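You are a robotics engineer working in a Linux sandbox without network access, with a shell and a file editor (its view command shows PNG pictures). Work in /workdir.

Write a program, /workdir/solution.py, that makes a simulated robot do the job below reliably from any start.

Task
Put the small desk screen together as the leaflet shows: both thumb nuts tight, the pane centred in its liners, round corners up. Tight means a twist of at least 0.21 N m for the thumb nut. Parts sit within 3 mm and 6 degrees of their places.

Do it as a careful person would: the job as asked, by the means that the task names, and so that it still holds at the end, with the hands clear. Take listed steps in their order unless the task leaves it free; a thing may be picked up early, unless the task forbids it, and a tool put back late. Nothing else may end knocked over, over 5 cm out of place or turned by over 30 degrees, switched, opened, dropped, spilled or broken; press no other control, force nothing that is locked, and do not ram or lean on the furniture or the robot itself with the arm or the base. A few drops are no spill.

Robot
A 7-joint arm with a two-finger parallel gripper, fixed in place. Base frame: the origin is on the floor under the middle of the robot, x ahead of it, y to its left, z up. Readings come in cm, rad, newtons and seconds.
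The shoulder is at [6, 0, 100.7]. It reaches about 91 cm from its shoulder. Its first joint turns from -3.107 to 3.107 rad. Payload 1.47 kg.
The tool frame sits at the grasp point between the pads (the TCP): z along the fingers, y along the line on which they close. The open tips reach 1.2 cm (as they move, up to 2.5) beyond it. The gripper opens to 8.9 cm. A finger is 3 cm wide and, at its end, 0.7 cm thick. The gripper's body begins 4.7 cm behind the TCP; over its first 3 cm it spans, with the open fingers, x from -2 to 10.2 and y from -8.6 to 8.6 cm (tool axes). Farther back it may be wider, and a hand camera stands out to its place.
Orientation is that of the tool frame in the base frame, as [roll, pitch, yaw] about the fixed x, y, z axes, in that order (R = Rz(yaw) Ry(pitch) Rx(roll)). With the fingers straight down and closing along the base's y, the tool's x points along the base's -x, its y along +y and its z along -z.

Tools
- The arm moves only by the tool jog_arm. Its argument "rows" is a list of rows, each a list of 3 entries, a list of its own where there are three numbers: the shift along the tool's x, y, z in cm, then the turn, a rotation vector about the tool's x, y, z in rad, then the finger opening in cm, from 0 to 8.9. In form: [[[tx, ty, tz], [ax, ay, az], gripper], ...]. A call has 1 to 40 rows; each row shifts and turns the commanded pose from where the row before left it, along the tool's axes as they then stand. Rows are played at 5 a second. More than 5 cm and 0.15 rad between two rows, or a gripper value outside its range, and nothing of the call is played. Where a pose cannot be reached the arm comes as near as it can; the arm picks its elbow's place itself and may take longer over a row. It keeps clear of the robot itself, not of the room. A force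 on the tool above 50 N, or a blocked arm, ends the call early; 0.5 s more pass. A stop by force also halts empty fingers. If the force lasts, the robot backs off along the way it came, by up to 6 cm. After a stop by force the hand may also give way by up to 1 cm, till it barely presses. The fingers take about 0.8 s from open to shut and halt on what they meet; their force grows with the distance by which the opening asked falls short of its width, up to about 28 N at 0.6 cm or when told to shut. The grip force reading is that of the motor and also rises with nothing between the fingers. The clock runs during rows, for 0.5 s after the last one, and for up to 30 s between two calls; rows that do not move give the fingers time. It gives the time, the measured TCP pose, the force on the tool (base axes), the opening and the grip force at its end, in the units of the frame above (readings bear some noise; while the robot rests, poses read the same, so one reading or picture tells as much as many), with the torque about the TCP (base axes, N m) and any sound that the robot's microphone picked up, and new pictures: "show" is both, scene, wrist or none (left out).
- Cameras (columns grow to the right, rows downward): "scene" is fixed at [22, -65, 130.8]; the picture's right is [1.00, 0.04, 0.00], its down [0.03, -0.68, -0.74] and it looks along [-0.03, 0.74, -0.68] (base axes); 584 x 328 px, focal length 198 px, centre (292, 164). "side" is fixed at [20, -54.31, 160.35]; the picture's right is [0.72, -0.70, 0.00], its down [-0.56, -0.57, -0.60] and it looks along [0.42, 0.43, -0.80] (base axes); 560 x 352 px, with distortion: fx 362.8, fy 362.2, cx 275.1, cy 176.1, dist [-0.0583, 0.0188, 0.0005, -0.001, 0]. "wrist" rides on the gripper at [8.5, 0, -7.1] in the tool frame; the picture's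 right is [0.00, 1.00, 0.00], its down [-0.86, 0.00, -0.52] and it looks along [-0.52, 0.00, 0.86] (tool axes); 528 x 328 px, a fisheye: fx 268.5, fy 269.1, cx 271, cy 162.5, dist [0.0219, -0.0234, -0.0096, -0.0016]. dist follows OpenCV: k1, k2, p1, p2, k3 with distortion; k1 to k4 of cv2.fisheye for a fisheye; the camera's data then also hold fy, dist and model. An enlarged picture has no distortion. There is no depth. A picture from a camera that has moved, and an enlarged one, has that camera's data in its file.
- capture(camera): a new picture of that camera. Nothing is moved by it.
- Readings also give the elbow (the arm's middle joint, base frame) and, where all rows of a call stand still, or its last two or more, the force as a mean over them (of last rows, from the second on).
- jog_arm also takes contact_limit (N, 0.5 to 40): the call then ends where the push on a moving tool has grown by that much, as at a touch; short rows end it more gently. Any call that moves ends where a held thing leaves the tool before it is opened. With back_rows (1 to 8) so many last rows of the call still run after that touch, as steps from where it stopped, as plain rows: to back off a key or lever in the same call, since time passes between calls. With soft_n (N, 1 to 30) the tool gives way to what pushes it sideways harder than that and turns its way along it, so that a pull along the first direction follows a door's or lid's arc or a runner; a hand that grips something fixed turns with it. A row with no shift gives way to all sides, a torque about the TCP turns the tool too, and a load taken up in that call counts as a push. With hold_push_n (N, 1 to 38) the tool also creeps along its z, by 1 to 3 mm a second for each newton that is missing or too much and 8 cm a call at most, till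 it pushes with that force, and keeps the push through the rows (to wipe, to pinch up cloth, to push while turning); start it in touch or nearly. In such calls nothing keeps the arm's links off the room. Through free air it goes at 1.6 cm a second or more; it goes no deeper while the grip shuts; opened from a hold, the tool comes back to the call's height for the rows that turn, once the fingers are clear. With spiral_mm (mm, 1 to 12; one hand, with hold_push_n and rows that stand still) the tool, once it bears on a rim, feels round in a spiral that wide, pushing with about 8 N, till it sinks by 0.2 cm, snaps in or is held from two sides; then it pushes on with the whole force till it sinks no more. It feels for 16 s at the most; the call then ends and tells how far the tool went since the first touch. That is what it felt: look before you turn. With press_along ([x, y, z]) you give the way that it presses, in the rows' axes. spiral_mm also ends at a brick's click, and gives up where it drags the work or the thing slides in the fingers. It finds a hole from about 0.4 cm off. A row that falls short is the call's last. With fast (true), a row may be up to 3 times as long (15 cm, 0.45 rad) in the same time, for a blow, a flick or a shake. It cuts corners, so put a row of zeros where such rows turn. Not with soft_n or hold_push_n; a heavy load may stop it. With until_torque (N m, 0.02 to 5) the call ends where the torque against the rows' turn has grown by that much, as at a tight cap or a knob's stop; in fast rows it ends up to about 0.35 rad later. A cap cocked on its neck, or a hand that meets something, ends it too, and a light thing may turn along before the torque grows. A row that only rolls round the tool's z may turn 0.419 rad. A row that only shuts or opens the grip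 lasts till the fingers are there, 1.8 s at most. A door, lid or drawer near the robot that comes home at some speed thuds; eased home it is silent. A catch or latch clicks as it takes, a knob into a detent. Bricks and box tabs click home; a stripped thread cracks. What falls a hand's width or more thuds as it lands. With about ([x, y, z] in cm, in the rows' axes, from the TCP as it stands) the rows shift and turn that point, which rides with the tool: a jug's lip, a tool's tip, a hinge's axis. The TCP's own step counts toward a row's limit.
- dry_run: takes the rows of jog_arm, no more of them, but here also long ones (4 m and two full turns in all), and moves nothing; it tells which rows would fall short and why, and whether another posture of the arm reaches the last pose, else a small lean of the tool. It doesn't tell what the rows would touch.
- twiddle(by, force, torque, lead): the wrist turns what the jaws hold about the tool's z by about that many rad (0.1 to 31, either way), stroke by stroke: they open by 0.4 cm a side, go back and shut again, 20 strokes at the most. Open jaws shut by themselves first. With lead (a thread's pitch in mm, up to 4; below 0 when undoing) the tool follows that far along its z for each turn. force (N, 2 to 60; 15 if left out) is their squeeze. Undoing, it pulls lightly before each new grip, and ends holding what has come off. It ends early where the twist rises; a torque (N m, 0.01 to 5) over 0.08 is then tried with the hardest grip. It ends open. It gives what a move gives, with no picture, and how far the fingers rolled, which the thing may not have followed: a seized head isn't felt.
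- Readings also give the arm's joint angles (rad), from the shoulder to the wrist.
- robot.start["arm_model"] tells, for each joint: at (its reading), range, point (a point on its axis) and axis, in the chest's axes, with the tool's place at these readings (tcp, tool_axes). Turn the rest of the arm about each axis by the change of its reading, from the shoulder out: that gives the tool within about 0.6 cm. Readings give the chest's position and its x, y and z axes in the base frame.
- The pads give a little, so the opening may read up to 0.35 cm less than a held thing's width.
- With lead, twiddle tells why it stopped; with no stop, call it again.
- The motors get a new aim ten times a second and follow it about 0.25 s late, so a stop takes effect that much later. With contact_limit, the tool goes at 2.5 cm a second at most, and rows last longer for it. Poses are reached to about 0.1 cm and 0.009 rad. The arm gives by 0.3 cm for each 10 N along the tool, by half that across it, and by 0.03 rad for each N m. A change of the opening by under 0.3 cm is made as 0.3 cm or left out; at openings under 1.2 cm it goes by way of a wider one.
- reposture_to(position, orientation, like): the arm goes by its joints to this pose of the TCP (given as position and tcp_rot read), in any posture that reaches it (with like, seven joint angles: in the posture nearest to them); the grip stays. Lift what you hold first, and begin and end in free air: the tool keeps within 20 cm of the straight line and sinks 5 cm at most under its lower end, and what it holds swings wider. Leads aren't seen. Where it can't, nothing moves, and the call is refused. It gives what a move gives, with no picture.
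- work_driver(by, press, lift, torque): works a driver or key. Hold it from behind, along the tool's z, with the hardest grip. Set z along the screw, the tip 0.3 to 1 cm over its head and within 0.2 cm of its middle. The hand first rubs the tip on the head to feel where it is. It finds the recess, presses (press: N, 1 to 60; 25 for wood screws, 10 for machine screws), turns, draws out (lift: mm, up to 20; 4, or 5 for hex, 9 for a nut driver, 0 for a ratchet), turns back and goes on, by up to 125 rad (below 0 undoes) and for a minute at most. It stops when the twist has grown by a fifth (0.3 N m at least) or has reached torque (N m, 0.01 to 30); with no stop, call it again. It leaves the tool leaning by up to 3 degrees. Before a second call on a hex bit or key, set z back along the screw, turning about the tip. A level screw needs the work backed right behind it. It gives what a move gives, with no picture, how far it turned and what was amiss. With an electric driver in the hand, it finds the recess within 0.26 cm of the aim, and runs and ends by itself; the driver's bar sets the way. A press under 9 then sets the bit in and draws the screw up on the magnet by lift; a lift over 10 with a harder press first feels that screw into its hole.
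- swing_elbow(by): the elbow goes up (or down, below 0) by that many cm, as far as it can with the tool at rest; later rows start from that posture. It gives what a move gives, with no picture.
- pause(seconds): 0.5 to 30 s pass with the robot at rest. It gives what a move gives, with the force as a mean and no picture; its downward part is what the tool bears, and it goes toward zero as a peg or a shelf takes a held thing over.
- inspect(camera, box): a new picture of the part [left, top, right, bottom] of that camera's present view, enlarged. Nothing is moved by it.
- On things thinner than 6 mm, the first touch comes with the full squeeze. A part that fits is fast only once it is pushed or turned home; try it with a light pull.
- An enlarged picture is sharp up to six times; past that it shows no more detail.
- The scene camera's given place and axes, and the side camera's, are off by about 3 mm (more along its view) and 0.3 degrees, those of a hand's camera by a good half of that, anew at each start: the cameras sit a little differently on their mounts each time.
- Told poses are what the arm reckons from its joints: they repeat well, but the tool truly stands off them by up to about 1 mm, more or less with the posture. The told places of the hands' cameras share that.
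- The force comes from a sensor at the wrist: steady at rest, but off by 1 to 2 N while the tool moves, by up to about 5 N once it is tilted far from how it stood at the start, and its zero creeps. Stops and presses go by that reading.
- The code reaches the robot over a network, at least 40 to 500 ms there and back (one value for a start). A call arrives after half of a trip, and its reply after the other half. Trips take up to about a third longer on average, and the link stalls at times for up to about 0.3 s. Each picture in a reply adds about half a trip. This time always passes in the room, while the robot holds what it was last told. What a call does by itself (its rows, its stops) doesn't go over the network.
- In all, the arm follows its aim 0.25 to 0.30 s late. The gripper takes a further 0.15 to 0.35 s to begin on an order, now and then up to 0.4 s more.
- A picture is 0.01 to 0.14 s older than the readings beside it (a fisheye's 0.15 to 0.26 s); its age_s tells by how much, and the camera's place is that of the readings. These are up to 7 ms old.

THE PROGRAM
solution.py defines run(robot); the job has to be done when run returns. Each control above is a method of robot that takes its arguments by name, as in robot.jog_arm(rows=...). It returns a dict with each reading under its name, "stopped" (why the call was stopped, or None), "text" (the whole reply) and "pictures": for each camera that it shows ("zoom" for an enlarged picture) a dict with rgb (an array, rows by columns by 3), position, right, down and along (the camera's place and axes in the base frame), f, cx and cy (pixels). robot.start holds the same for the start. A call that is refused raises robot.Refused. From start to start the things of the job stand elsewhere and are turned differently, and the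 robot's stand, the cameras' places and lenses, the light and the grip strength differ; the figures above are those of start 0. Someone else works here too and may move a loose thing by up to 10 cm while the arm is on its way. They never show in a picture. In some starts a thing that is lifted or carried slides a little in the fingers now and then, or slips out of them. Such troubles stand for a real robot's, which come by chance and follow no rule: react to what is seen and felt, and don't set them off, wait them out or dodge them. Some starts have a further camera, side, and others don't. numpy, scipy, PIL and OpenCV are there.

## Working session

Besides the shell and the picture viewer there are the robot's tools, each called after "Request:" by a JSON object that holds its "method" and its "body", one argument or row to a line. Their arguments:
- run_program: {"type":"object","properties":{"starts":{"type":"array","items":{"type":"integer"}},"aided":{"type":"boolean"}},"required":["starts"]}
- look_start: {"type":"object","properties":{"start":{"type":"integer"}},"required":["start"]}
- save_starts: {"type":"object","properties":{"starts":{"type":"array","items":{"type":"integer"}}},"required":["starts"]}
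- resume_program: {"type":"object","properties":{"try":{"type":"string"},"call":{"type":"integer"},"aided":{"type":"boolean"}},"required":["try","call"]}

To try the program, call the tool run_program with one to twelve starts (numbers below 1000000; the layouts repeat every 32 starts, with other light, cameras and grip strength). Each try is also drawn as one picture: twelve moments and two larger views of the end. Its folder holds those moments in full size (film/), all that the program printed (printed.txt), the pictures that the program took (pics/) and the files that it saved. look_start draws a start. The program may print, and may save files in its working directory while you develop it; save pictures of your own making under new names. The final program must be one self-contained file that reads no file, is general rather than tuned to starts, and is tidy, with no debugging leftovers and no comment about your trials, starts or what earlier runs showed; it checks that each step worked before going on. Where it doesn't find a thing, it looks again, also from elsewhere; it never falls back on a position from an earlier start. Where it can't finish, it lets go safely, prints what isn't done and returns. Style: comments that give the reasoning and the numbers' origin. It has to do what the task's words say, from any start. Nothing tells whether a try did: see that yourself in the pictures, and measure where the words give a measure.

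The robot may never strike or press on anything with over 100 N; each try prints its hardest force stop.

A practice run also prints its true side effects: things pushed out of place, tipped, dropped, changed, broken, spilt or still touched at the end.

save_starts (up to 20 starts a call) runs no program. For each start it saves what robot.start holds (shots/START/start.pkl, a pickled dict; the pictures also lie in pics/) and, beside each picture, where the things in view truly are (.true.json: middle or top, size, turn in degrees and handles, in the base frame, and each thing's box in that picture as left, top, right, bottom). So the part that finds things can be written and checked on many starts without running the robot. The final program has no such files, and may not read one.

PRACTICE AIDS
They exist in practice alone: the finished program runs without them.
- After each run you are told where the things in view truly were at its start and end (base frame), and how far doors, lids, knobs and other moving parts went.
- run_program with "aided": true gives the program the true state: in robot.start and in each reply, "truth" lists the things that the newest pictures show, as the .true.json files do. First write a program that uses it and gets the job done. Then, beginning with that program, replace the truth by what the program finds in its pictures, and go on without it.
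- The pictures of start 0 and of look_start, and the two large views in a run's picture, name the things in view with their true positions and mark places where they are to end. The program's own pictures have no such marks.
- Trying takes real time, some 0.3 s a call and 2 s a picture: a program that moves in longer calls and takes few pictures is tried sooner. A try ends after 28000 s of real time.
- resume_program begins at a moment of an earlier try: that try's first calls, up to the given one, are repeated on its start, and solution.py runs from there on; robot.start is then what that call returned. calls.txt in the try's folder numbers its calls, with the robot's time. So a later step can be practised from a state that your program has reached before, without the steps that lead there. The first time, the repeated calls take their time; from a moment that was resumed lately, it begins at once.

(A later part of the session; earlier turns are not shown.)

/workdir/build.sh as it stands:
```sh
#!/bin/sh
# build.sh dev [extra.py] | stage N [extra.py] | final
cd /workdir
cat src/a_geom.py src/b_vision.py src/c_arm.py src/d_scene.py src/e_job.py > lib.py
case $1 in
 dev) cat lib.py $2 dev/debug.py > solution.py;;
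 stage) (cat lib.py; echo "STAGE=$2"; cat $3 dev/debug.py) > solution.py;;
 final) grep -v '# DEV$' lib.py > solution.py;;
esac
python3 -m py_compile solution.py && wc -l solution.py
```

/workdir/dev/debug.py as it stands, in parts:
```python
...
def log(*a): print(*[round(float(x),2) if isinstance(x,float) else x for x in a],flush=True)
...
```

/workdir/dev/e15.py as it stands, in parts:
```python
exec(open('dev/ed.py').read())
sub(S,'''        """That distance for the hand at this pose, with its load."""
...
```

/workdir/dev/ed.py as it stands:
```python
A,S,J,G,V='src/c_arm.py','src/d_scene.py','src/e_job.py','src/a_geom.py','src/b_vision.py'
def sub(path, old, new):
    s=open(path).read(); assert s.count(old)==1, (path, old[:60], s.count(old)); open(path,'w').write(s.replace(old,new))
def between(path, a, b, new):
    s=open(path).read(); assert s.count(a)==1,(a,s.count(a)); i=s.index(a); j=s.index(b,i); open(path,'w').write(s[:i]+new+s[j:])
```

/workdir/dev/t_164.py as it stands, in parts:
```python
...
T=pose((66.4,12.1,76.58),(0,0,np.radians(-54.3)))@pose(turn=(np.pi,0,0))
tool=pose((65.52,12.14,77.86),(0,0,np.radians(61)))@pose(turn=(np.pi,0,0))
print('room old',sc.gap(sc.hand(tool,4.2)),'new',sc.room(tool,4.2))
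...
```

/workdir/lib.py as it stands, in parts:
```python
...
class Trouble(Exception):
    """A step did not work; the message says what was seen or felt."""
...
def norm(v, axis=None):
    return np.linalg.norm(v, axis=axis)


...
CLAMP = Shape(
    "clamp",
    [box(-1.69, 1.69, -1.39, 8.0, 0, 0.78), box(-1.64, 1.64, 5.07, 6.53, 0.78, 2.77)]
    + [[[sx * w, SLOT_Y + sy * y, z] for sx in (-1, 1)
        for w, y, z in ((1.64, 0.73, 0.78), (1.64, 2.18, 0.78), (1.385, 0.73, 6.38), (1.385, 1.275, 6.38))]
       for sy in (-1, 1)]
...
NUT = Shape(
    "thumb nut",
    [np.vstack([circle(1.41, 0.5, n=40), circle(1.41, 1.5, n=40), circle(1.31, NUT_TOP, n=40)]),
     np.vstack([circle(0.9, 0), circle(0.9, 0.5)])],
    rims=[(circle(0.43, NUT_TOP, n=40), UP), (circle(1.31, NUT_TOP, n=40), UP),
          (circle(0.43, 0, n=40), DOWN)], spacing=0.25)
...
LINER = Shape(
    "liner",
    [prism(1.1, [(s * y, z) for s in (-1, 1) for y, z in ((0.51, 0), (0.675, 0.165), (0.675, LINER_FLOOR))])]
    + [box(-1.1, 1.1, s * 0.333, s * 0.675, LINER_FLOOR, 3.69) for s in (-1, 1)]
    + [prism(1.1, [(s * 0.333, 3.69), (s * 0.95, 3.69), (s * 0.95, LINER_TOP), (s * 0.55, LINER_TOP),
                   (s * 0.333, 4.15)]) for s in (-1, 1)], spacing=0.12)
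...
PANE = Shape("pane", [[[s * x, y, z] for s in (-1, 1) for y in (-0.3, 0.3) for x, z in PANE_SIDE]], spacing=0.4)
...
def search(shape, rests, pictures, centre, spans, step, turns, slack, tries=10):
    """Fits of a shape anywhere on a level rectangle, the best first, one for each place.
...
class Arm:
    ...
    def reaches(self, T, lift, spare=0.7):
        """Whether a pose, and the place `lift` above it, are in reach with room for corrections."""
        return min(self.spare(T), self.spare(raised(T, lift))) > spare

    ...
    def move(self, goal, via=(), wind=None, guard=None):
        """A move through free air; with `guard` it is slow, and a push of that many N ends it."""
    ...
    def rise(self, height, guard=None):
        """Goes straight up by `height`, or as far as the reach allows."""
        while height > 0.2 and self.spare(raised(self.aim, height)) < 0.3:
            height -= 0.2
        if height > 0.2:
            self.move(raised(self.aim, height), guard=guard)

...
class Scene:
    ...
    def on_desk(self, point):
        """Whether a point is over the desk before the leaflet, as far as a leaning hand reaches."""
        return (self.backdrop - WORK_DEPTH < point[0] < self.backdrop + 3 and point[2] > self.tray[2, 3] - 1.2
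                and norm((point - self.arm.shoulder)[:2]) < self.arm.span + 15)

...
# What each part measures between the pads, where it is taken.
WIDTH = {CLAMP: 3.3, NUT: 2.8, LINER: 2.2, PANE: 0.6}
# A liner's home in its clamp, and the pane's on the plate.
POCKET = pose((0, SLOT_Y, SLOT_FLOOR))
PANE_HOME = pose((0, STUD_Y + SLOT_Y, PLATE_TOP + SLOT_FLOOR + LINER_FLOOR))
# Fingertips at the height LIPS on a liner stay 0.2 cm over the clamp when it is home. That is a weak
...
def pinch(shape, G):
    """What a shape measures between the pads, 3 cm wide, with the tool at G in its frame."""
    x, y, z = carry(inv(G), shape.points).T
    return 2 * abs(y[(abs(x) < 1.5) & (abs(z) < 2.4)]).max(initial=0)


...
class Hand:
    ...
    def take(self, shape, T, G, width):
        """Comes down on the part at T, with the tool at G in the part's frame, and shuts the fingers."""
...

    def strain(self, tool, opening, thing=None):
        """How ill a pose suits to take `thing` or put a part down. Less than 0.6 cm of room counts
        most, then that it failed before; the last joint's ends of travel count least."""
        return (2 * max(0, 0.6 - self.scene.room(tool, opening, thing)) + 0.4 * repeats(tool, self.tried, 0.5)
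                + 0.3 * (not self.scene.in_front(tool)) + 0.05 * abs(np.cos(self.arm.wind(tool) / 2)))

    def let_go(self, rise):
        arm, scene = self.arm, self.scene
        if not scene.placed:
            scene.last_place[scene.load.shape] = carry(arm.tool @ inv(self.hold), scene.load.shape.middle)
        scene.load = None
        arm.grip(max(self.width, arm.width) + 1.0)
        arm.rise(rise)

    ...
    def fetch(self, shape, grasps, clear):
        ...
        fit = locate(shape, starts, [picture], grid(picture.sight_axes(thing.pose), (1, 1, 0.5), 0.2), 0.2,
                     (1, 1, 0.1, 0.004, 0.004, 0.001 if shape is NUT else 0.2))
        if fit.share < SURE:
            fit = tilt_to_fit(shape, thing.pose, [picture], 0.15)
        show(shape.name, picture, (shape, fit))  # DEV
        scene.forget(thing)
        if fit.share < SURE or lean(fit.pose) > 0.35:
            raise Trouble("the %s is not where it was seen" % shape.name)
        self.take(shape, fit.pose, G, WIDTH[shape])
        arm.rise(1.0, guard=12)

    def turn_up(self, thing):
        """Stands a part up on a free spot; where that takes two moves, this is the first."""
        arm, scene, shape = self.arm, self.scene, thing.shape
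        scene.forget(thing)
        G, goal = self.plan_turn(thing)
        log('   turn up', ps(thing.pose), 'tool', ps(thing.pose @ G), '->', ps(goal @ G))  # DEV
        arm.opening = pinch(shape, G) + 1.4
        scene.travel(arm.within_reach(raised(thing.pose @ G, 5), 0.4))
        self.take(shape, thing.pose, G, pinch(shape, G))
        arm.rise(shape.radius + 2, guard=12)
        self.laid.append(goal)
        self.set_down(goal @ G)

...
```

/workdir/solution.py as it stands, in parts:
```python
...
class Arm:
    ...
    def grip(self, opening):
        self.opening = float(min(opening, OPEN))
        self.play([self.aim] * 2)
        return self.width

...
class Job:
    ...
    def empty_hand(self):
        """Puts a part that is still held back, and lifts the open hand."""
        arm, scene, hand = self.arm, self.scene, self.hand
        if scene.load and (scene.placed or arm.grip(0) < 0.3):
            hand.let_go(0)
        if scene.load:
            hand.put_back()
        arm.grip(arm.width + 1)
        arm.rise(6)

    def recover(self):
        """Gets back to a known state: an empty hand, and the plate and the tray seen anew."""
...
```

```bash
cd /workdir && cat > dev/e16.py <<'E'
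exec(open('dev/ed.py').read())
sub(S,'''        """Whether a point is over the desk before the leaflet, as far as a leaning hand reaches."""''','''        """Whether a point is over the desk before the leaflet, and within the stretched arm's reach."""''')
sub(S,'''norm((point - self.arm.shoulder)[:2]) < self.arm.span + 15)''','''norm(point - self.arm.shoulder) < self.arm.span + self.arm.wrist_back)''')
sub(J,'''WIDTH = {CLAMP: 3.3, NUT: 2.8, LINER: 2.2, PANE: 0.6}
''','''WIDTH = {CLAMP: 3.3, NUT: 2.8, LINER: 2.2, PANE: 0.6}
# The small parts' weights (N). The wrist's sensor tells them to about 0.7 N.
WEIGHT = {CLAMP: 1.6, NUT: 0.8, LINER: 0.3}
''')
sub(J,'''    def strain(self, tool, opening, thing=None):''','''    def pick_up(self, shape, T, G, width):
        """Takes a small part and lifts it by 1 cm. If it weighs too much, something else is caught with it."""
        arm, unloaded = self.arm, self.arm.force[2]
        self.take(shape, T, G, width)
        arm.rise(1.0, guard=12)
        log('   weight', shape.name, unloaded - arm.force[2])  # DEV
        if unloaded - arm.force[2] > WEIGHT[shape] + 1.5:
            self.tried.append(T @ G)
            arm.move(self.source)
            self.let_go(0)
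            raise Trouble("something else is caught with the %s" % shape.name)

    def strain(self, tool, opening, thing=None):''')
sub(J,'''        self.take(shape, fit.pose, G, WIDTH[shape])
        arm.rise(1.0, guard=12)
''','''        self.pick_up(shape, fit.pose, G, WIDTH[shape])
''')
sub(J,'''        self.take(shape, thing.pose, G, pinch(shape, G))
        arm.rise(shape.radius + 2, guard=12)
''','''        self.pick_up(shape, thing.pose, G, pinch(shape, G))
        arm.rise(shape.radius + 1, guard=12)
''')
E
python3 dev/e16.py; ./build.sh dev; sed -i 's/np.radians(61)))@/np.radians(0)))@/; s/^print(.span.,j.arm.span,/print("span",j.arm.span,j.arm.wrist_back,j.arm.wrist_aside,/' dev/t_164.py; python3 dev/t_164.py | head -3; python3 - <<'E'
import glob,re,collections,numpy as np
# hover reading (after the guard-8 travel) against the reading after the 1 cm lift
out=collections.defaultdict(list)
for f in sorted(glob.glob('/workdir/runs/03*/log.txt')):
    L=open(f).read().split('\n'); kind=None
    F=lambda s: eval(re.search(r'F=(\[.*?\])',s).group(1))[2]
    for i,l in enumerate(L):
        if 'turn up' in l: kind='turn'
        m=re.match(r'FIT \d+ (clamp|thumb nut|liner) (clamp|thumb nut|liner)',l)
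        if m: kind=m.group(1)
        if "{'contact_limit': 6}" in l and 'g=0' in l and i+1<len(L) and "'contact_limit': 12" in L[i+1] and kind:
            h=[x for x in L[max(0,i-4):i] if "'contact_limit': 8" in x]
            if h and 'left the tool' not in L[i+1]: out[kind].append(F(h[-1])-F(L[i+1]))
for k,v in out.items(): print(k,len(v),np.percentile(v,[0,5,50,95,100]))
E
```

```text
1952 solution.py
span 64.87766517360598 24.680056 7.596840059855679 [  5.99   0.01 100.7 ]
room old 0.41039173075694046 new -0.24386670698192292
[66.49 11.19 77.85] 95.69999999995636 0.4817054662130147 0.4749913688174523 [51.94 -0.13 76.6 ] 180.0 10.159174680709839
clamp 121 [0.9 1.2 1.6 2.  2.1]
thumb nut 117 [-0.1  0.4  0.8  1.1  1.3]
turn 97 [-0.1  0.   0.5  1.8  3.6]
liner 106 [-0.2   -0.075  0.3    0.675  0.9  ]
```

```bash
cd /workdir && cat > dev/e17.py <<'E'
exec(open('dev/ed.py').read())
sub(J,'''        arm.grip(arm.width + 1)
        arm.rise(6)

    def recover''','''        # In a cramped posture even this may fall short; the next travel unwinds the arm.
        with contextlib.suppress(Trouble):
            arm.grip(arm.width + 1)
            arm.rise(6)

    def recover''')
E
python3 dev/e17.py; ./build.sh final; awk 'length>120' solution.py; grep -n "DEV\|log(\|show(" solution.py | head; cp solution.py final_036.py
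for f in runs/0[123]*/printed.txt; do n=$(grep -c "slipped\|not seen in the fingers\|pane is not in" $f); [ $n -gt 0 ] && echo "$f $n $(grep -c together $f) $(grep -h 'Stopped' $f | cut -c1-80)"; done | tail -50
```

```text
1869 solution.py
runs/031_start112/printed.txt 2 1 
runs/031_start119/printed.txt 1 1 
```

Request:
{"method": "run_program", "body": {
  "starts": [192,193,194,195,196,197,198,199,200,201,202,203]
}}

```text
start 192: the program ran to its end; ended at 1100 s after 327 calls; force stops 0; side effects: none; picture: runs/036_start192/film.png
truly, at the start (base frame, cm): screen foot plate middle [67.2, -21.6, 76.5], turned -65.0 degrees; screen clamp middle [71.8, 20.1, 78.6], turned -84.0 degrees; clamp liner middle [61.8, 22.3, 77.6], turned -78.0 degrees; screen clamp middle [71.9, 11.1, 78.6], turned -95.0 degrees; clamp liner middle [61.8, 17.3, 77.6], turned -110.0 degrees; frosted pane middle [62.0, -48.5, 84.7], turned 4.0 degrees; thumb nut middle [61.9, 11.8, 76.2], turned -90.0 degrees; thumb nut middle [61.9, 6.6, 76.2], turned -90.0 degrees
truly, at the end (base frame, cm): screen foot plate middle [67.1, -21.6, 76.5], turned -65.0 degrees; screen clamp middle [62.8, -12.6, 79.0], turned -65.0 degrees; clamp liner middle [73.6, -29.6, 80.8], turned 116.0 degrees; screen clamp middle [71.3, -30.7, 79.0], turned -65.0 degrees; clamp liner middle [65.1, -11.6, 80.8], turned 115.0 degrees; frosted pane middle [69.3, -20.5, 87.5], turned -65.0 degrees; thumb nut middle [59.7, -14.0, 77.4], turned 37.0 degrees; thumb nut middle [68.3, -32.1, 77.4], turned 96.0 degrees; pane stand middle [62.0, -48.5, 77.2], turned -86.0 degrees; leaflet middle [91.7, -13.9, 88.3], turned -91.0 degrees
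truly, parts that move: spray trigger turns from 0 (shut) to 19 (open) degrees: -0 at the start, -0 to -0 on the way, -0 at the end; spray nozzle turns from 0 (shut) to 90 (open) degrees: 0 at the start, 0 to 0 on the way, 0 at the end
The screen is put together.

start 193: the program ran to its end; ended at 1001 s after 287 calls; force stops 0; side effects: none; picture: runs/036_start193/film.png
truly, at the start (base frame, cm): screen foot plate middle [69.5, -16.5, 76.5], turned 77.0 degrees; screen clamp middle [67.8, 26.0, 78.6], turned -83.0 degrees; clamp liner middle [57.8, 28.1, 77.6], turned -77.0 degrees; screen clamp middle [67.9, 17.0, 78.6], turned -94.0 degrees; clamp liner middle [57.8, 23.1, 77.6], turned -109.0 degrees; frosted pane middle [62.5, -47.2, 84.7], turned 0.0 degrees; thumb nut middle [57.9, 17.6, 76.2], turned -89.0 degrees; thumb nut middle [58.0, 12.4, 76.2], turned -89.0 degrees
truly, at the end (base frame, cm): screen foot plate middle [69.5, -16.5, 76.5], turned 77.0 degrees; screen clamp middle [71.9, -6.8, 79.0], turned 77.0 degrees; clamp liner middle [64.9, -25.7, 80.8], turned 77.0 degrees; screen clamp middle [67.4, -26.3, 79.0], turned 77.0 degrees; clamp liner middle [69.4, -6.2, 80.8], turned 77.0 degrees; frosted pane middle [67.1, -16.1, 87.5], turned 77.0 degrees; thumb nut middle [75.0, -7.5, 77.4], turned 1.0 degrees; thumb nut middle [70.5, -27.0, 77.4], turned 61.0 degrees
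truly, parts that move: spray trigger turns from 0 (shut) to 19 (open) degrees: -0 at the start, -0 to -0 on the way, -0 at the end; spray nozzle turns from 0 (shut) to 90 (open) degrees: 0 at the start, 0 to 0 on the way, 0 at the end
The screen is put together.

start 194: the program ran to its end; ended at 981 s after 289 calls; force stops 0; side effects: none; picture: runs/036_start194/film.png
truly, at the start (base frame, cm): screen foot plate middle [58.7, -11.1, 76.5], turned -81.0 degrees; screen clamp middle [66.1, 31.5, 78.6], turned -83.0 degrees; clamp liner middle [56.0, 33.6, 77.6], turned -77.0 degrees; screen clamp middle [66.2, 22.5, 78.6], turned -94.0 degrees; clamp liner middle [56.1, 28.6, 77.6], turned -109.0 degrees; frosted pane middle [61.2, -40.3, 84.7], turned -1.0 degrees; thumb nut middle [56.2, 23.1, 76.2], turned -89.0 degrees; thumb nut middle [56.3, 17.9, 76.2], turned -89.0 degrees; parts tray middle [62.7, 25.7, 75.5], turned -89.0 degrees
truly, at the end (base frame, cm): screen foot plate middle [58.6, -11.2, 76.5], turned -81.0 degrees; screen clamp middle [56.9, -1.3, 79.0], turned -80.0 degrees; clamp liner middle [62.6, -20.7, 80.8], turned 99.0 degrees; screen clamp middle [60.1, -21.1, 79.0], turned -81.0 degrees; clamp liner middle [59.4, -0.9, 80.8], turned 99.0 degrees; frosted pane middle [61.0, -10.9, 87.5], turned -81.0 degrees; thumb nut middle [53.6, -1.8, 77.4], turned 85.0 degrees; thumb nut middle [56.9, -21.6, 77.4], turned 75.0 degrees; pane stand middle [61.2, -40.3, 77.2], turned -91.0 degrees
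truly, parts that move: spray trigger turns from 0 (shut) to 19 (open) degrees: -0 at the start, -0 to -0 on the way, -0 at the end; spray nozzle turns from 0 (shut) to 90 (open) degrees: 0 at the start, 0 to 0 on the way, 0 at the end
The screen is put together.

start 195: the program ran to its end; ended at 949 s after 284 calls; force stops 0; side effects: none; picture: runs/036_start195/film.png
truly, at the start (base frame, cm): screen foot plate middle [66.2, -14.0, 76.5], turned 115.0 degrees; screen clamp middle [68.2, 25.7, 78.6], turned -81.0 degrees; clamp liner middle [58.1, 27.4, 77.6], turned -75.0 degrees; screen clamp middle [68.7, 16.7, 78.6], turned -92.0 degrees; clamp liner middle [58.4, 22.4, 77.6], turned -107.0 degrees; frosted pane middle [68.7, -48.4, 84.7], turned -22.0 degrees; thumb nut middle [58.7, 16.9, 76.2], turned -87.0 degrees; thumb nut middle [59.0, 11.7, 76.2], turned -87.0 degrees; pane stand middle [68.7, -48.4, 77.2], turned -112.0 degrees
truly, at the end (base frame, cm): screen foot plate middle [66.1, -14.1, 76.5], turned 115.0 degrees; screen clamp middle [62.1, -4.9, 79.0], turned 115.0 degrees; clamp liner middle [68.2, -24.2, 80.8], turned 115.0 degrees; screen clamp middle [70.4, -23.1, 79.0], turned 115.0 degrees; clamp liner middle [59.8, -5.9, 80.8], turned 115.0 degrees; frosted pane middle [63.9, -15.1, 87.5], turned -65.0 degrees; thumb nut middle [65.0, -3.6, 77.4], turned 42.0 degrees; thumb nut middle [73.4, -21.7, 77.4], turned 94.0 degrees; pane stand middle [68.7, -48.4, 77.2], turned -112.0 degrees
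truly, parts that move: spray trigger turns from 0 (shut) to 19 (open) degrees: -0 at the start, -0 to -0 on the way, -0 at the end; spray nozzle turns from 0 (shut) to 90 (open) degrees: 0 at the start, 0 to 0 on the way, 0 at the end
The screen is put together.

start 196: the program ran to its end; ended at 925 s after 285 calls; force stops 0; side effects: none; picture: runs/036_start196/film.png
truly, at the start (base frame, cm): screen foot plate middle [63.1, -9.7, 76.5], turned -117.0 degrees; screen clamp middle [70.1, 31.7, 78.6], turned -81.0 degrees; clamp liner middle [60.0, 33.4, 77.6], turned -75.0 degrees; screen clamp middle [70.6, 22.7, 78.6], turned -92.0 degrees; clamp liner middle [60.3, 28.4, 77.6], turned -107.0 degrees; frosted pane middle [69.1, -43.9, 84.7], turned 8.0 degrees; thumb nut middle [60.5, 22.9, 76.2], turned -87.0 degrees; thumb nut middle [60.8, 17.7, 76.2], turned -87.0 degrees
truly, at the end (base frame, cm): screen foot plate middle [63.0, -9.7, 76.5], turned -117.0 degrees; screen clamp middle [67.5, -0.8, 79.0], turned -117.0 degrees; clamp liner middle [60.7, -19.8, 80.8], turned 63.0 degrees; screen clamp middle [58.4, -18.7, 79.0], turned -117.0 degrees; clamp liner middle [69.8, -2.0, 80.8], turned 63.0 degrees; frosted pane middle [65.2, -11.0, 87.5], turned 63.0 degrees; thumb nut middle [64.5, 0.7, 77.4], turned -3.0 degrees; thumb nut middle [55.5, -17.1, 77.4], turned 45.0 degrees; leaflet middle [90.2, -7.9, 88.3], turned -90.0 degrees; parts tray middle [66.9, 25.8, 75.5], turned -87.0 degrees
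truly, parts that move: spray trigger turns from 0 (shut) to 19 (open) degrees: -0 at the start, -0 to -0 on the way, -0 at the end; spray nozzle turns from 0 (shut) to 90 (open) degrees: 0 at the start, 0 to 0 on the way, 0 at the end
The screen is put together.

start 197: the program ran to its end; ended at 1070 s after 308 calls; force stops 0; side effects: none; picture: runs/036_start197/film.png
truly, at the start (base frame, cm): screen foot plate middle [64.7, -10.4, 76.5], turned -89.0 degrees; screen clamp middle [61.2, 31.8, 78.6], turned -72.0 degrees; clamp liner middle [50.9, 31.8, 77.6], turned -66.0 degrees; screen clamp middle [63.1, 23.0, 78.6], turned -83.0 degrees; clamp liner middle [52.0, 26.9, 77.6], turned -98.0 degrees; frosted pane middle [60.5, -39.7, 84.7], turned 16.0 degrees; thumb nut middle [53.2, 21.6, 76.2], turned -78.0 degrees; thumb nut middle [54.3, 16.5, 76.2], turned -78.0 degrees; parts tray middle [59.0, 25.4, 75.5], turned -78.0 degrees
truly, at the end (base frame, cm): screen foot plate middle [64.7, -10.4, 76.5], turned -89.0 degrees; screen clamp middle [64.4, -0.4, 79.0], turned -89.0 degrees; clamp liner middle [67.3, -20.3, 80.8], turned 91.0 degrees; screen clamp middle [64.8, -20.4, 79.0], turned -88.0 degrees; clamp liner middle [67.0, -0.4, 80.8], turned 91.0 degrees; frosted pane middle [67.2, -10.4, 87.5], turned 91.0 degrees; thumb nut middle [61.1, -0.5, 77.4], turned 30.0 degrees; thumb nut middle [61.5, -20.5, 77.4], turned 80.0 degrees; leaflet middle [86.0, -7.6, 88.3], turned -90.0 degrees; pane stand middle [60.5, -39.7, 77.2], turned -74.0 degrees
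truly, parts that move: spray trigger turns from 0 (shut) to 19 (open) degrees: -0 at the start, -0 to -0 on the way, -0 at the end; spray nozzle turns from 0 (shut) to 90 (open) degrees: 0 at the start, 0 to 0 on the way, 0 at the end
Trouble: the part slipped out of the fingers.
The screen is put together.

start 198: the program ran to its end; ended at 1016 s after 341 calls; force stops 0; side effects: none; picture: runs/036_start198/film.png
truly, at the start (base frame, cm): screen foot plate middle [58.5, -17.7, 76.5], turned -86.0 degrees; screen clamp middle [58.9, 20.4, 78.6], turned -82.0 degrees; clamp liner middle [48.8, 22.2, 77.6], turned -76.0 degrees; screen clamp middle [59.2, 11.3, 78.6], turned -93.0 degrees; clamp liner middle [49.0, 17.2, 77.6], turned -108.0 degrees; frosted pane middle [49.9, -45.9, 84.7], turned -1.0 degrees; thumb nut middle [49.2, 11.7, 76.2], turned -88.0 degrees; thumb nut middle [49.4, 6.5, 76.2], turned -88.0 degrees; parts tray middle [55.6, 14.5, 75.5], turned -88.0 degrees; leaflet middle [81.5, -17.5, 88.3], turned -85.0 degrees
truly, at the end (base frame, cm): screen foot plate middle [58.5, -17.7, 76.5], turned -86.0 degrees; screen clamp middle [57.7, -7.7, 79.0], turned -86.0 degrees; clamp liner middle [61.6, -27.5, 80.8], turned 95.0 degrees; screen clamp middle [59.2, -27.7, 79.0], turned -85.0 degrees; clamp liner middle [60.2, -7.6, 80.8], turned 94.0 degrees; frosted pane middle [60.9, -17.6, 87.5], turned 94.0 degrees; thumb nut middle [54.3, -8.0, 77.4], turned 18.0 degrees; thumb nut middle [55.8, -27.9, 77.4], turned 69.0 degrees; pane stand middle [49.9, -45.9, 77.2], turned -91.0 degrees; leaflet middle [81.5, -17.5, 88.3], turned -85.0 degrees
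truly, parts that move: spray trigger turns from 0 (shut) to 19 (open) degrees: -0 at the start, -0 to -0 on the way, -0 at the end; spray nozzle turns from 0 (shut) to 90 (open) degrees: 0 at the start, 0 to 0 on the way, 0 at the end
The screen is put together.

start 199: the program ran to its end; ended at 978 s after 306 calls; force stops 0; side effects: none; picture: runs/036_start199/film.png
truly, at the start (base frame, cm): screen foot plate middle [59.2, -8.9, 76.5], turned 90.0 degrees; screen clamp middle [63.7, 31.6, 78.6], turned -85.0 degrees; clamp liner middle [53.7, 34.0, 77.6], turned -79.0 degrees; screen clamp middle [63.5, 22.6, 78.6], turned -96.0 degrees; clamp liner middle [53.6, 29.1, 77.6], turned -111.0 degrees; frosted pane middle [57.6, -36.6, 84.7], turned 5.0 degrees; thumb nut middle [53.5, 23.6, 76.2], turned -91.0 degrees; thumb nut middle [53.4, 18.4, 76.2], turned -91.0 degrees
truly, at the end (base frame, cm): screen foot plate middle [59.2, -9.0, 76.5], turned 89.0 degrees; screen clamp middle [59.4, 1.1, 79.0], turned 89.0 degrees; clamp liner middle [56.8, -19.0, 80.8], turned 89.0 degrees; screen clamp middle [59.2, -19.0, 79.0], turned 89.0 degrees; clamp liner middle [56.9, 1.1, 80.8], turned 90.0 degrees; frosted pane middle [56.9, -9.0, 87.5], turned 89.0 degrees; thumb nut middle [62.5, -19.0, 77.4], turned 10.0 degrees; thumb nut middle [62.7, 1.0, 77.4], turned 9.0 degrees; pane stand middle [57.6, -36.5, 77.2], turned -85.0 degrees
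truly, parts that move: spray trigger turns from 0 (shut) to 19 (open) degrees: -0 at the start, -0 to -0 on the way, -0 at the end; spray nozzle turns from 0 (shut) to 90 (open) degrees: 0 at the start, 0 to 0 on the way, 0 at the end
The screen is put together.

start 200: the program ran to its end; ended at 1010 s after 312 calls; force stops 0; side effects: none; picture: runs/036_start200/film.png
truly, at the start (base frame, cm): screen foot plate middle [58.2, -23.0, 76.5], turned -135.0 degrees; screen clamp middle [59.9, 19.0, 78.6], turned -62.0 degrees; clamp liner middle [49.8, 17.3, 77.6], turned -56.0 degrees; screen clamp middle [63.3, 10.6, 78.6], turned -73.0 degrees; clamp liner middle [51.6, 12.7, 77.6], turned -88.0 degrees; frosted pane middle [61.3, -50.4, 84.7], turned -6.0 degrees; thumb nut middle [53.7, 7.6, 76.2], turned -68.0 degrees; thumb nut middle [55.7, 2.8, 76.2], turned -68.0 degrees
truly, at the end (base frame, cm): screen foot plate middle [58.2, -23.0, 76.5], turned -135.0 degrees; screen clamp middle [51.1, -30.0, 79.0], turned -135.0 degrees; clamp liner middle [52.8, -31.8, 80.8], turned 45.0 degrees; screen clamp middle [65.2, -15.8, 79.0], turned -135.0 degrees; clamp liner middle [66.9, -17.5, 80.8], turned 45.0 degrees; frosted pane middle [60.0, -24.7, 87.5], turned 45.0 degrees; thumb nut middle [62.8, -13.5, 77.4], turned 79.0 degrees; thumb nut middle [48.7, -27.7, 77.4], turned 23.0 degrees; parts tray middle [58.8, 12.4, 75.5], turned -68.0 degrees; leaflet middle [87.8, -13.0, 88.3], turned -87.0 degrees
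truly, parts that move: spray trigger turns from 0 (shut) to 19 (open) degrees: -0 at the start, -0 to -0 on the way, -0 at the end; spray nozzle turns from 0 (shut) to 90 (open) degrees: 0 at the start, 0 to 0 on the way, 0 at the end
The screen is put together.

start 201: the program ran to its end; ended at 948 s after 284 calls; force stops 0; side effects: none; picture: runs/036_start201/film.png
truly, at the start (base frame, cm): screen foot plate middle [69.4, -16.2, 76.5], turned -105.0 degrees; screen clamp middle [69.0, 25.3, 78.6], turned -84.0 degrees; clamp liner middle [59.0, 27.5, 77.6], turned -78.0 degrees; screen clamp middle [69.1, 16.2, 78.6], turned -95.0 degrees; clamp liner middle [59.0, 22.5, 77.6], turned -110.0 degrees; frosted pane middle [61.6, -47.1, 84.7], turned -16.0 degrees; thumb nut middle [59.1, 17.0, 76.2], turned -90.0 degrees; thumb nut middle [59.1, 11.8, 76.2], turned -90.0 degrees; parts tray middle [65.6, 19.5, 75.5], turned -90.0 degrees
truly, at the end (base frame, cm): screen foot plate middle [69.4, -16.2, 76.5], turned -105.0 degrees; screen clamp middle [71.9, -6.5, 79.0], turned -105.0 degrees; clamp liner middle [69.0, -26.5, 80.8], turned 75.0 degrees; screen clamp middle [66.6, -25.8, 79.0], turned -105.0 degrees; clamp liner middle [74.3, -7.1, 80.8], turned 75.0 degrees; frosted pane middle [71.7, -16.7, 87.5], turned 75.0 degrees; thumb nut middle [68.7, -5.6, 77.4], turned -2.0 degrees; thumb nut middle [63.5, -24.9, 77.4], turned 56.0 degrees; leaflet middle [92.2, -14.6, 88.3], turned -91.0 degrees; parts tray middle [65.6, 19.5, 75.5], turned -90.0 degrees; pane stand middle [61.6, -47.1, 77.2], turned -106.0 degrees
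truly, parts that move: spray trigger turns from 0 (shut) to 19 (open) degrees: -0 at the start, -0 to -0 on the way, -0 at the end; spray nozzle turns from 0 (shut) to 90 (open) degrees: 0 at the start, 0 to 0 on the way, 0 at the end
The screen is put together.

start 202: the program ran to its end; ended at 960 s after 290 calls; force stops 0; side effects: none; picture: runs/036_start202/film.png
truly, at the start (base frame, cm): screen foot plate middle [59.7, -8.7, 76.5], turned -128.0 degrees; screen clamp middle [64.6, 31.1, 78.6], turned -82.0 degrees; clamp liner middle [54.5, 33.0, 77.6], turned -76.0 degrees; screen clamp middle [64.9, 22.0, 78.6], turned -93.0 degrees; clamp liner middle [54.7, 28.0, 77.6], turned -108.0 degrees; frosted pane middle [58.7, -42.2, 84.7], turned -8.0 degrees; thumb nut middle [54.8, 22.5, 76.2], turned -88.0 degrees; thumb nut middle [55.0, 17.3, 76.2], turned -88.0 degrees
truly, at the end (base frame, cm): screen foot plate middle [59.6, -8.7, 76.5], turned -128.0 degrees; screen clamp middle [65.8, -0.7, 79.0], turned -128.0 degrees; clamp liner middle [55.4, -18.0, 80.8], turned 52.0 degrees; screen clamp middle [53.4, -16.5, 79.0], turned -128.0 degrees; clamp liner middle [67.8, -2.2, 80.8], turned 52.0 degrees; frosted pane middle [61.6, -10.1, 87.5], turned 52.0 degrees; thumb nut middle [63.1, 1.3, 77.4], turned 36.0 degrees; thumb nut middle [50.8, -14.5, 77.4], turned 39.0 degrees; parts tray middle [61.3, 25.2, 75.5], turned -88.0 degrees; leaflet middle [86.9, -4.2, 88.3], turned -93.0 degrees
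truly, parts that move: spray trigger turns from 0 (shut) to 19 (open) degrees: -0 at the start, -0 to -0 on the way, -0 at the end; spray nozzle turns from 0 (shut) to 90 (open) degrees: 0 at the start, 0 to 0 on the way, 0 at the end
The screen is put together.

start 203: the program ran to its end; ended at 1046 s after 326 calls; force stops 0; side effects: none; picture: runs/036_start203/film.png
truly, at the start (base frame, cm): screen foot plate middle [62.2, -12.5, 76.5], turned -74.0 degrees; screen clamp middle [64.5, 25.7, 78.6], turned -84.0 degrees; clamp liner middle [54.5, 28.0, 77.6], turned -78.0 degrees; screen clamp middle [64.5, 16.7, 78.6], turned -95.0 degrees; clamp liner middle [54.5, 23.0, 77.6], turned -110.0 degrees; frosted pane middle [56.4, -41.9, 84.7], turned 17.0 degrees; thumb nut middle [54.5, 17.5, 76.2], turned -90.0 degrees; thumb nut middle [54.5, 12.3, 76.2], turned -90.0 degrees; parts tray middle [61.0, 20.0, 75.5], turned -90.0 degrees
truly, at the end (base frame, cm): screen foot plate middle [62.1, -12.5, 76.5], turned -74.0 degrees; screen clamp middle [59.3, -2.9, 79.0], turned -74.0 degrees; clamp liner middle [67.2, -21.5, 80.8], turned 106.0 degrees; screen clamp middle [64.8, -22.2, 79.0], turned -74.0 degrees; clamp liner middle [61.7, -2.2, 80.8], turned 106.0 degrees; frosted pane middle [64.4, -11.8, 87.5], turned 106.0 degrees; thumb nut middle [56.1, -3.8, 77.4], turned 29.0 degrees; thumb nut middle [61.6, -23.0, 77.4], turned 81.0 degrees; pane stand middle [56.4, -41.9, 77.2], turned -73.0 degrees; leaflet middle [86.3, -4.8, 88.3], turned -86.0 degrees
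truly, parts that move: spray trigger turns from 0 (shut) to 19 (open) degrees: -0 at the start, -0 to -0 on the way, -0 at the end; spray nozzle turns from 0 (shut) to 90 (open) degrees: 0 at the start, 0 to 0 on the way, 0 at the end
Trouble: the part slipped out of the fingers.
Trouble: the part slipped out of the fingers.
The screen is put together.
```

```bash
cd /workdir; ls runs/036_start203; grep -n -i "twiddle" runs/036_start203/calls.txt | tail -3 | cut -c1-400; ls runs/036_start203/film | head -20
```

```text
calls.txt
film
film.png
pics
printed.txt
solution.py
247:247 872.1 s twiddle
249:249 888.9 s twiddle
251:251 902.9 s twiddle
00_0s.png
01_35s.png
02_84s.png
03_110s.png
04_178s.png
05_226s.png
06_314s.png
07_406s.png
08_571s.png
09_714s.png
10_952s.png
11_1046s.png
```

View /workdir/runs/036_start203/film.png

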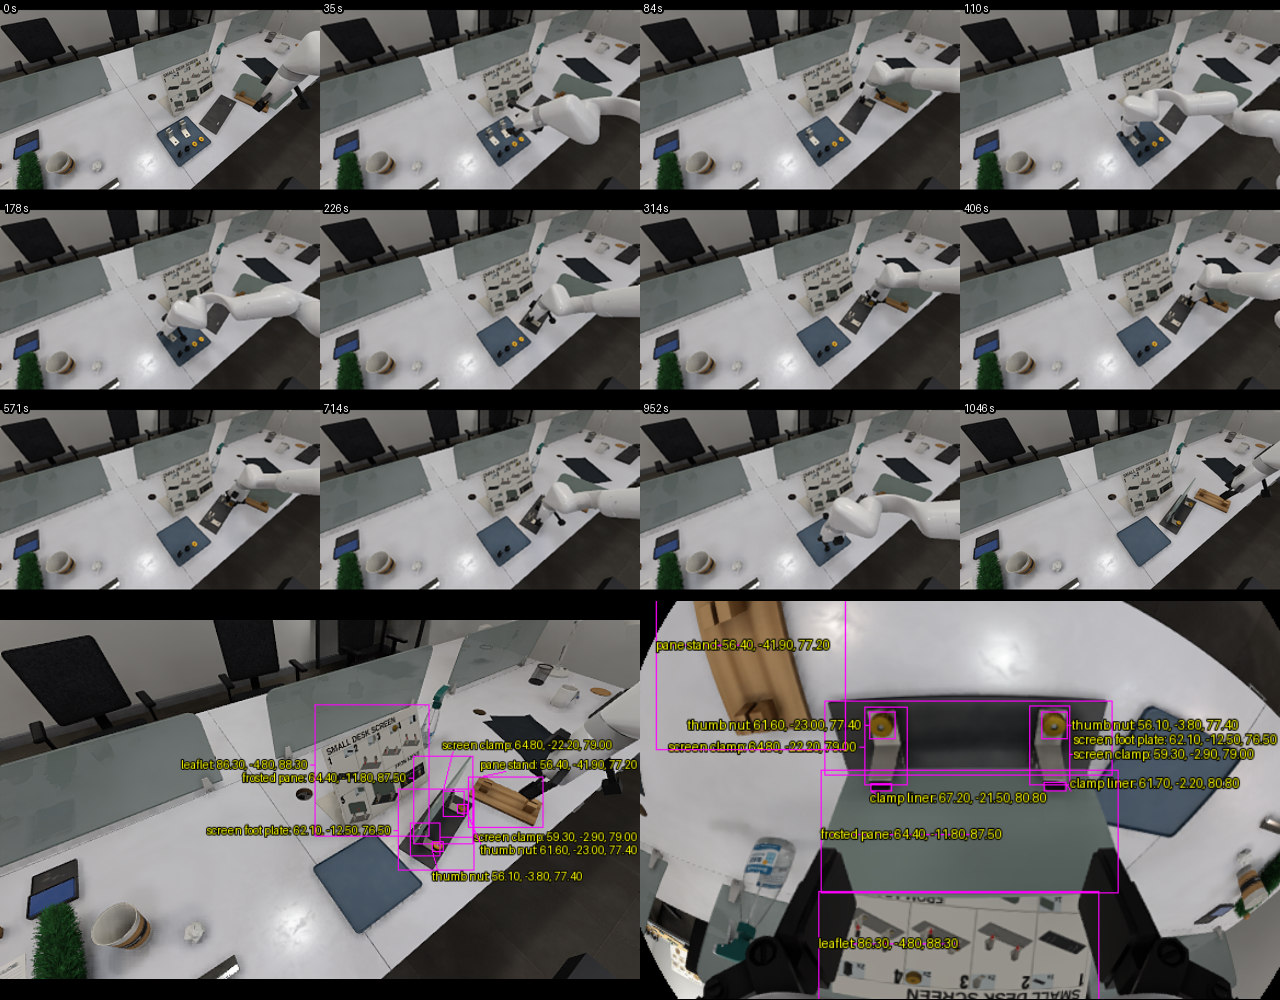

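```bash
cd /workdir && python3 - <<'E'
import glob,re,collections
ev=collections.Counter(); n=0
for f in sorted(glob.glob('/workdir/runs/0[123]*/log.txt')):
    L=open(f).read().split('\n')
    if any('DROPPED' in l for l in L): continue
    n+=1; part=None
    for l in L:
        m=re.match(r'FIT \d+ (clamp|thumb nut|liner|pane_near|held) (clamp|thumb nut|liner|pane)',l)
        if m: part=m.group(2)
        if l.startswith('Trouble:'): ev[(part,l[9:50])]+=1
        m=re.match(r'\s+in hand change \[\s*([-\d.]+)\s+([-\d.]+)\s+([-\d.]+)',l)
        if m and max(abs(float(x)) for x in m.groups())>0.4: ev[(part,'slide')]+=1
print(n)
for k,v in sorted(ev.items(),key=str): print(k,v)
E
python3 - <<'E'
import glob,cv2,numpy as np
ims=[]
for s in range(32):
    fs=[f for f in sorted(glob.glob('/workdir/runs/0[23]*_start*/o0*_pane.jpg')) if int(f.split('start')[1].split('/')[0])%32==s]
    d=fs[-1].rsplit('/',1)[0]; f=sorted(glob.glob(d+'/o00*_pane.jpg'))[-1]
    im=cv2.imread(f); ims.append(cv2.resize(im,(200,200),interpolation=cv2.INTER_AREA))
cv2.imwrite('/workdir/a.png',np.vstack([np.hstack(ims[i:i+8]) for i in range(0,32,8)]))
E
```

```text
104
('clamp', 'a move was stopped: stopped in row 3: the') 18
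('clamp', 'a move was stopped: stopped in row 4: the') 1
('clamp', 'a move was stopped: stopped in row 5: the') 2
('clamp', 'a pose is out of reach') 2
('clamp', 'slide') 18
('clamp', 'the arm fell short of a pose.') 9
('clamp', 'the clamp does not lie flat between its r') 5
('clamp', 'the clamp is not in its place.') 1
('clamp', 'the clamp is not seen in the fingers.') 2
('clamp', 'the clamp is not where it was seen.') 6
('clamp', 'the fingers met something on the way to t') 9
('clamp', 'the foot plate is not where it was') 1
('clamp', 'the foot plate is not where it was.') 1
('clamp', 'the part slipped out of the fingers.') 4
('liner', 'a move was stopped: stopped in row 14: th') 1
('liner', 'a move was stopped: stopped in row 8: the') 3
('liner', 'no clamp was found') 8
('liner', 'no thumb nut was found') 3
('liner', 'slide') 100
('liner', 'the arm fell short of a pose') 4
('liner', 'the clamp is not where it was') 1
('liner', 'the fallen clamp cannot be turned up.') 9
('liner', 'the liner does not go in.') 11
('liner', 'the liner is not between the fingers.') 32
('liner', 'the liner is not in its place.') 1
('liner', 'the liner is not seen in the fingers.') 3
('liner', 'the pane cannot be reached.') 10
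('liner', 'the part slipped out of the fingers.') 1
('pane', 'not found: foot plate.') 9
('pane', 'not found: pane.') 2
('pane', 'slide') 7
('pane', 'the arm fell short of a pose.') 7
('pane', 'the pane is not in its place.') 1
('pane', 'the pane is not seen in the fingers.') 31
('pane', 'the part slipped out of the fingers.') 1
('thumb nut', 'a move was stopped: stopped in row 13: th') 9
('thumb nut', 'a move was stopped: stopped in row 14: th') 1
('thumb nut', 'a move was stopped: stopped in row 22: th') 1
('thumb nut', 'a move was stopped: stopped in row 3: the') 1
('thumb nut', 'the clamp is not where it was') 3
('thumb nut', 'the clamp is not where it was.') 1
('thumb nut', 'the nut was not turned: it turns too hard') 1
('thumb nut', 'the nut was not turned: the grip shut on ') 1
('thumb nut', 'the part slipped out of the fingers.') 4
('thumb nut', 'the thumb nut is not where it was seen.') 3
```

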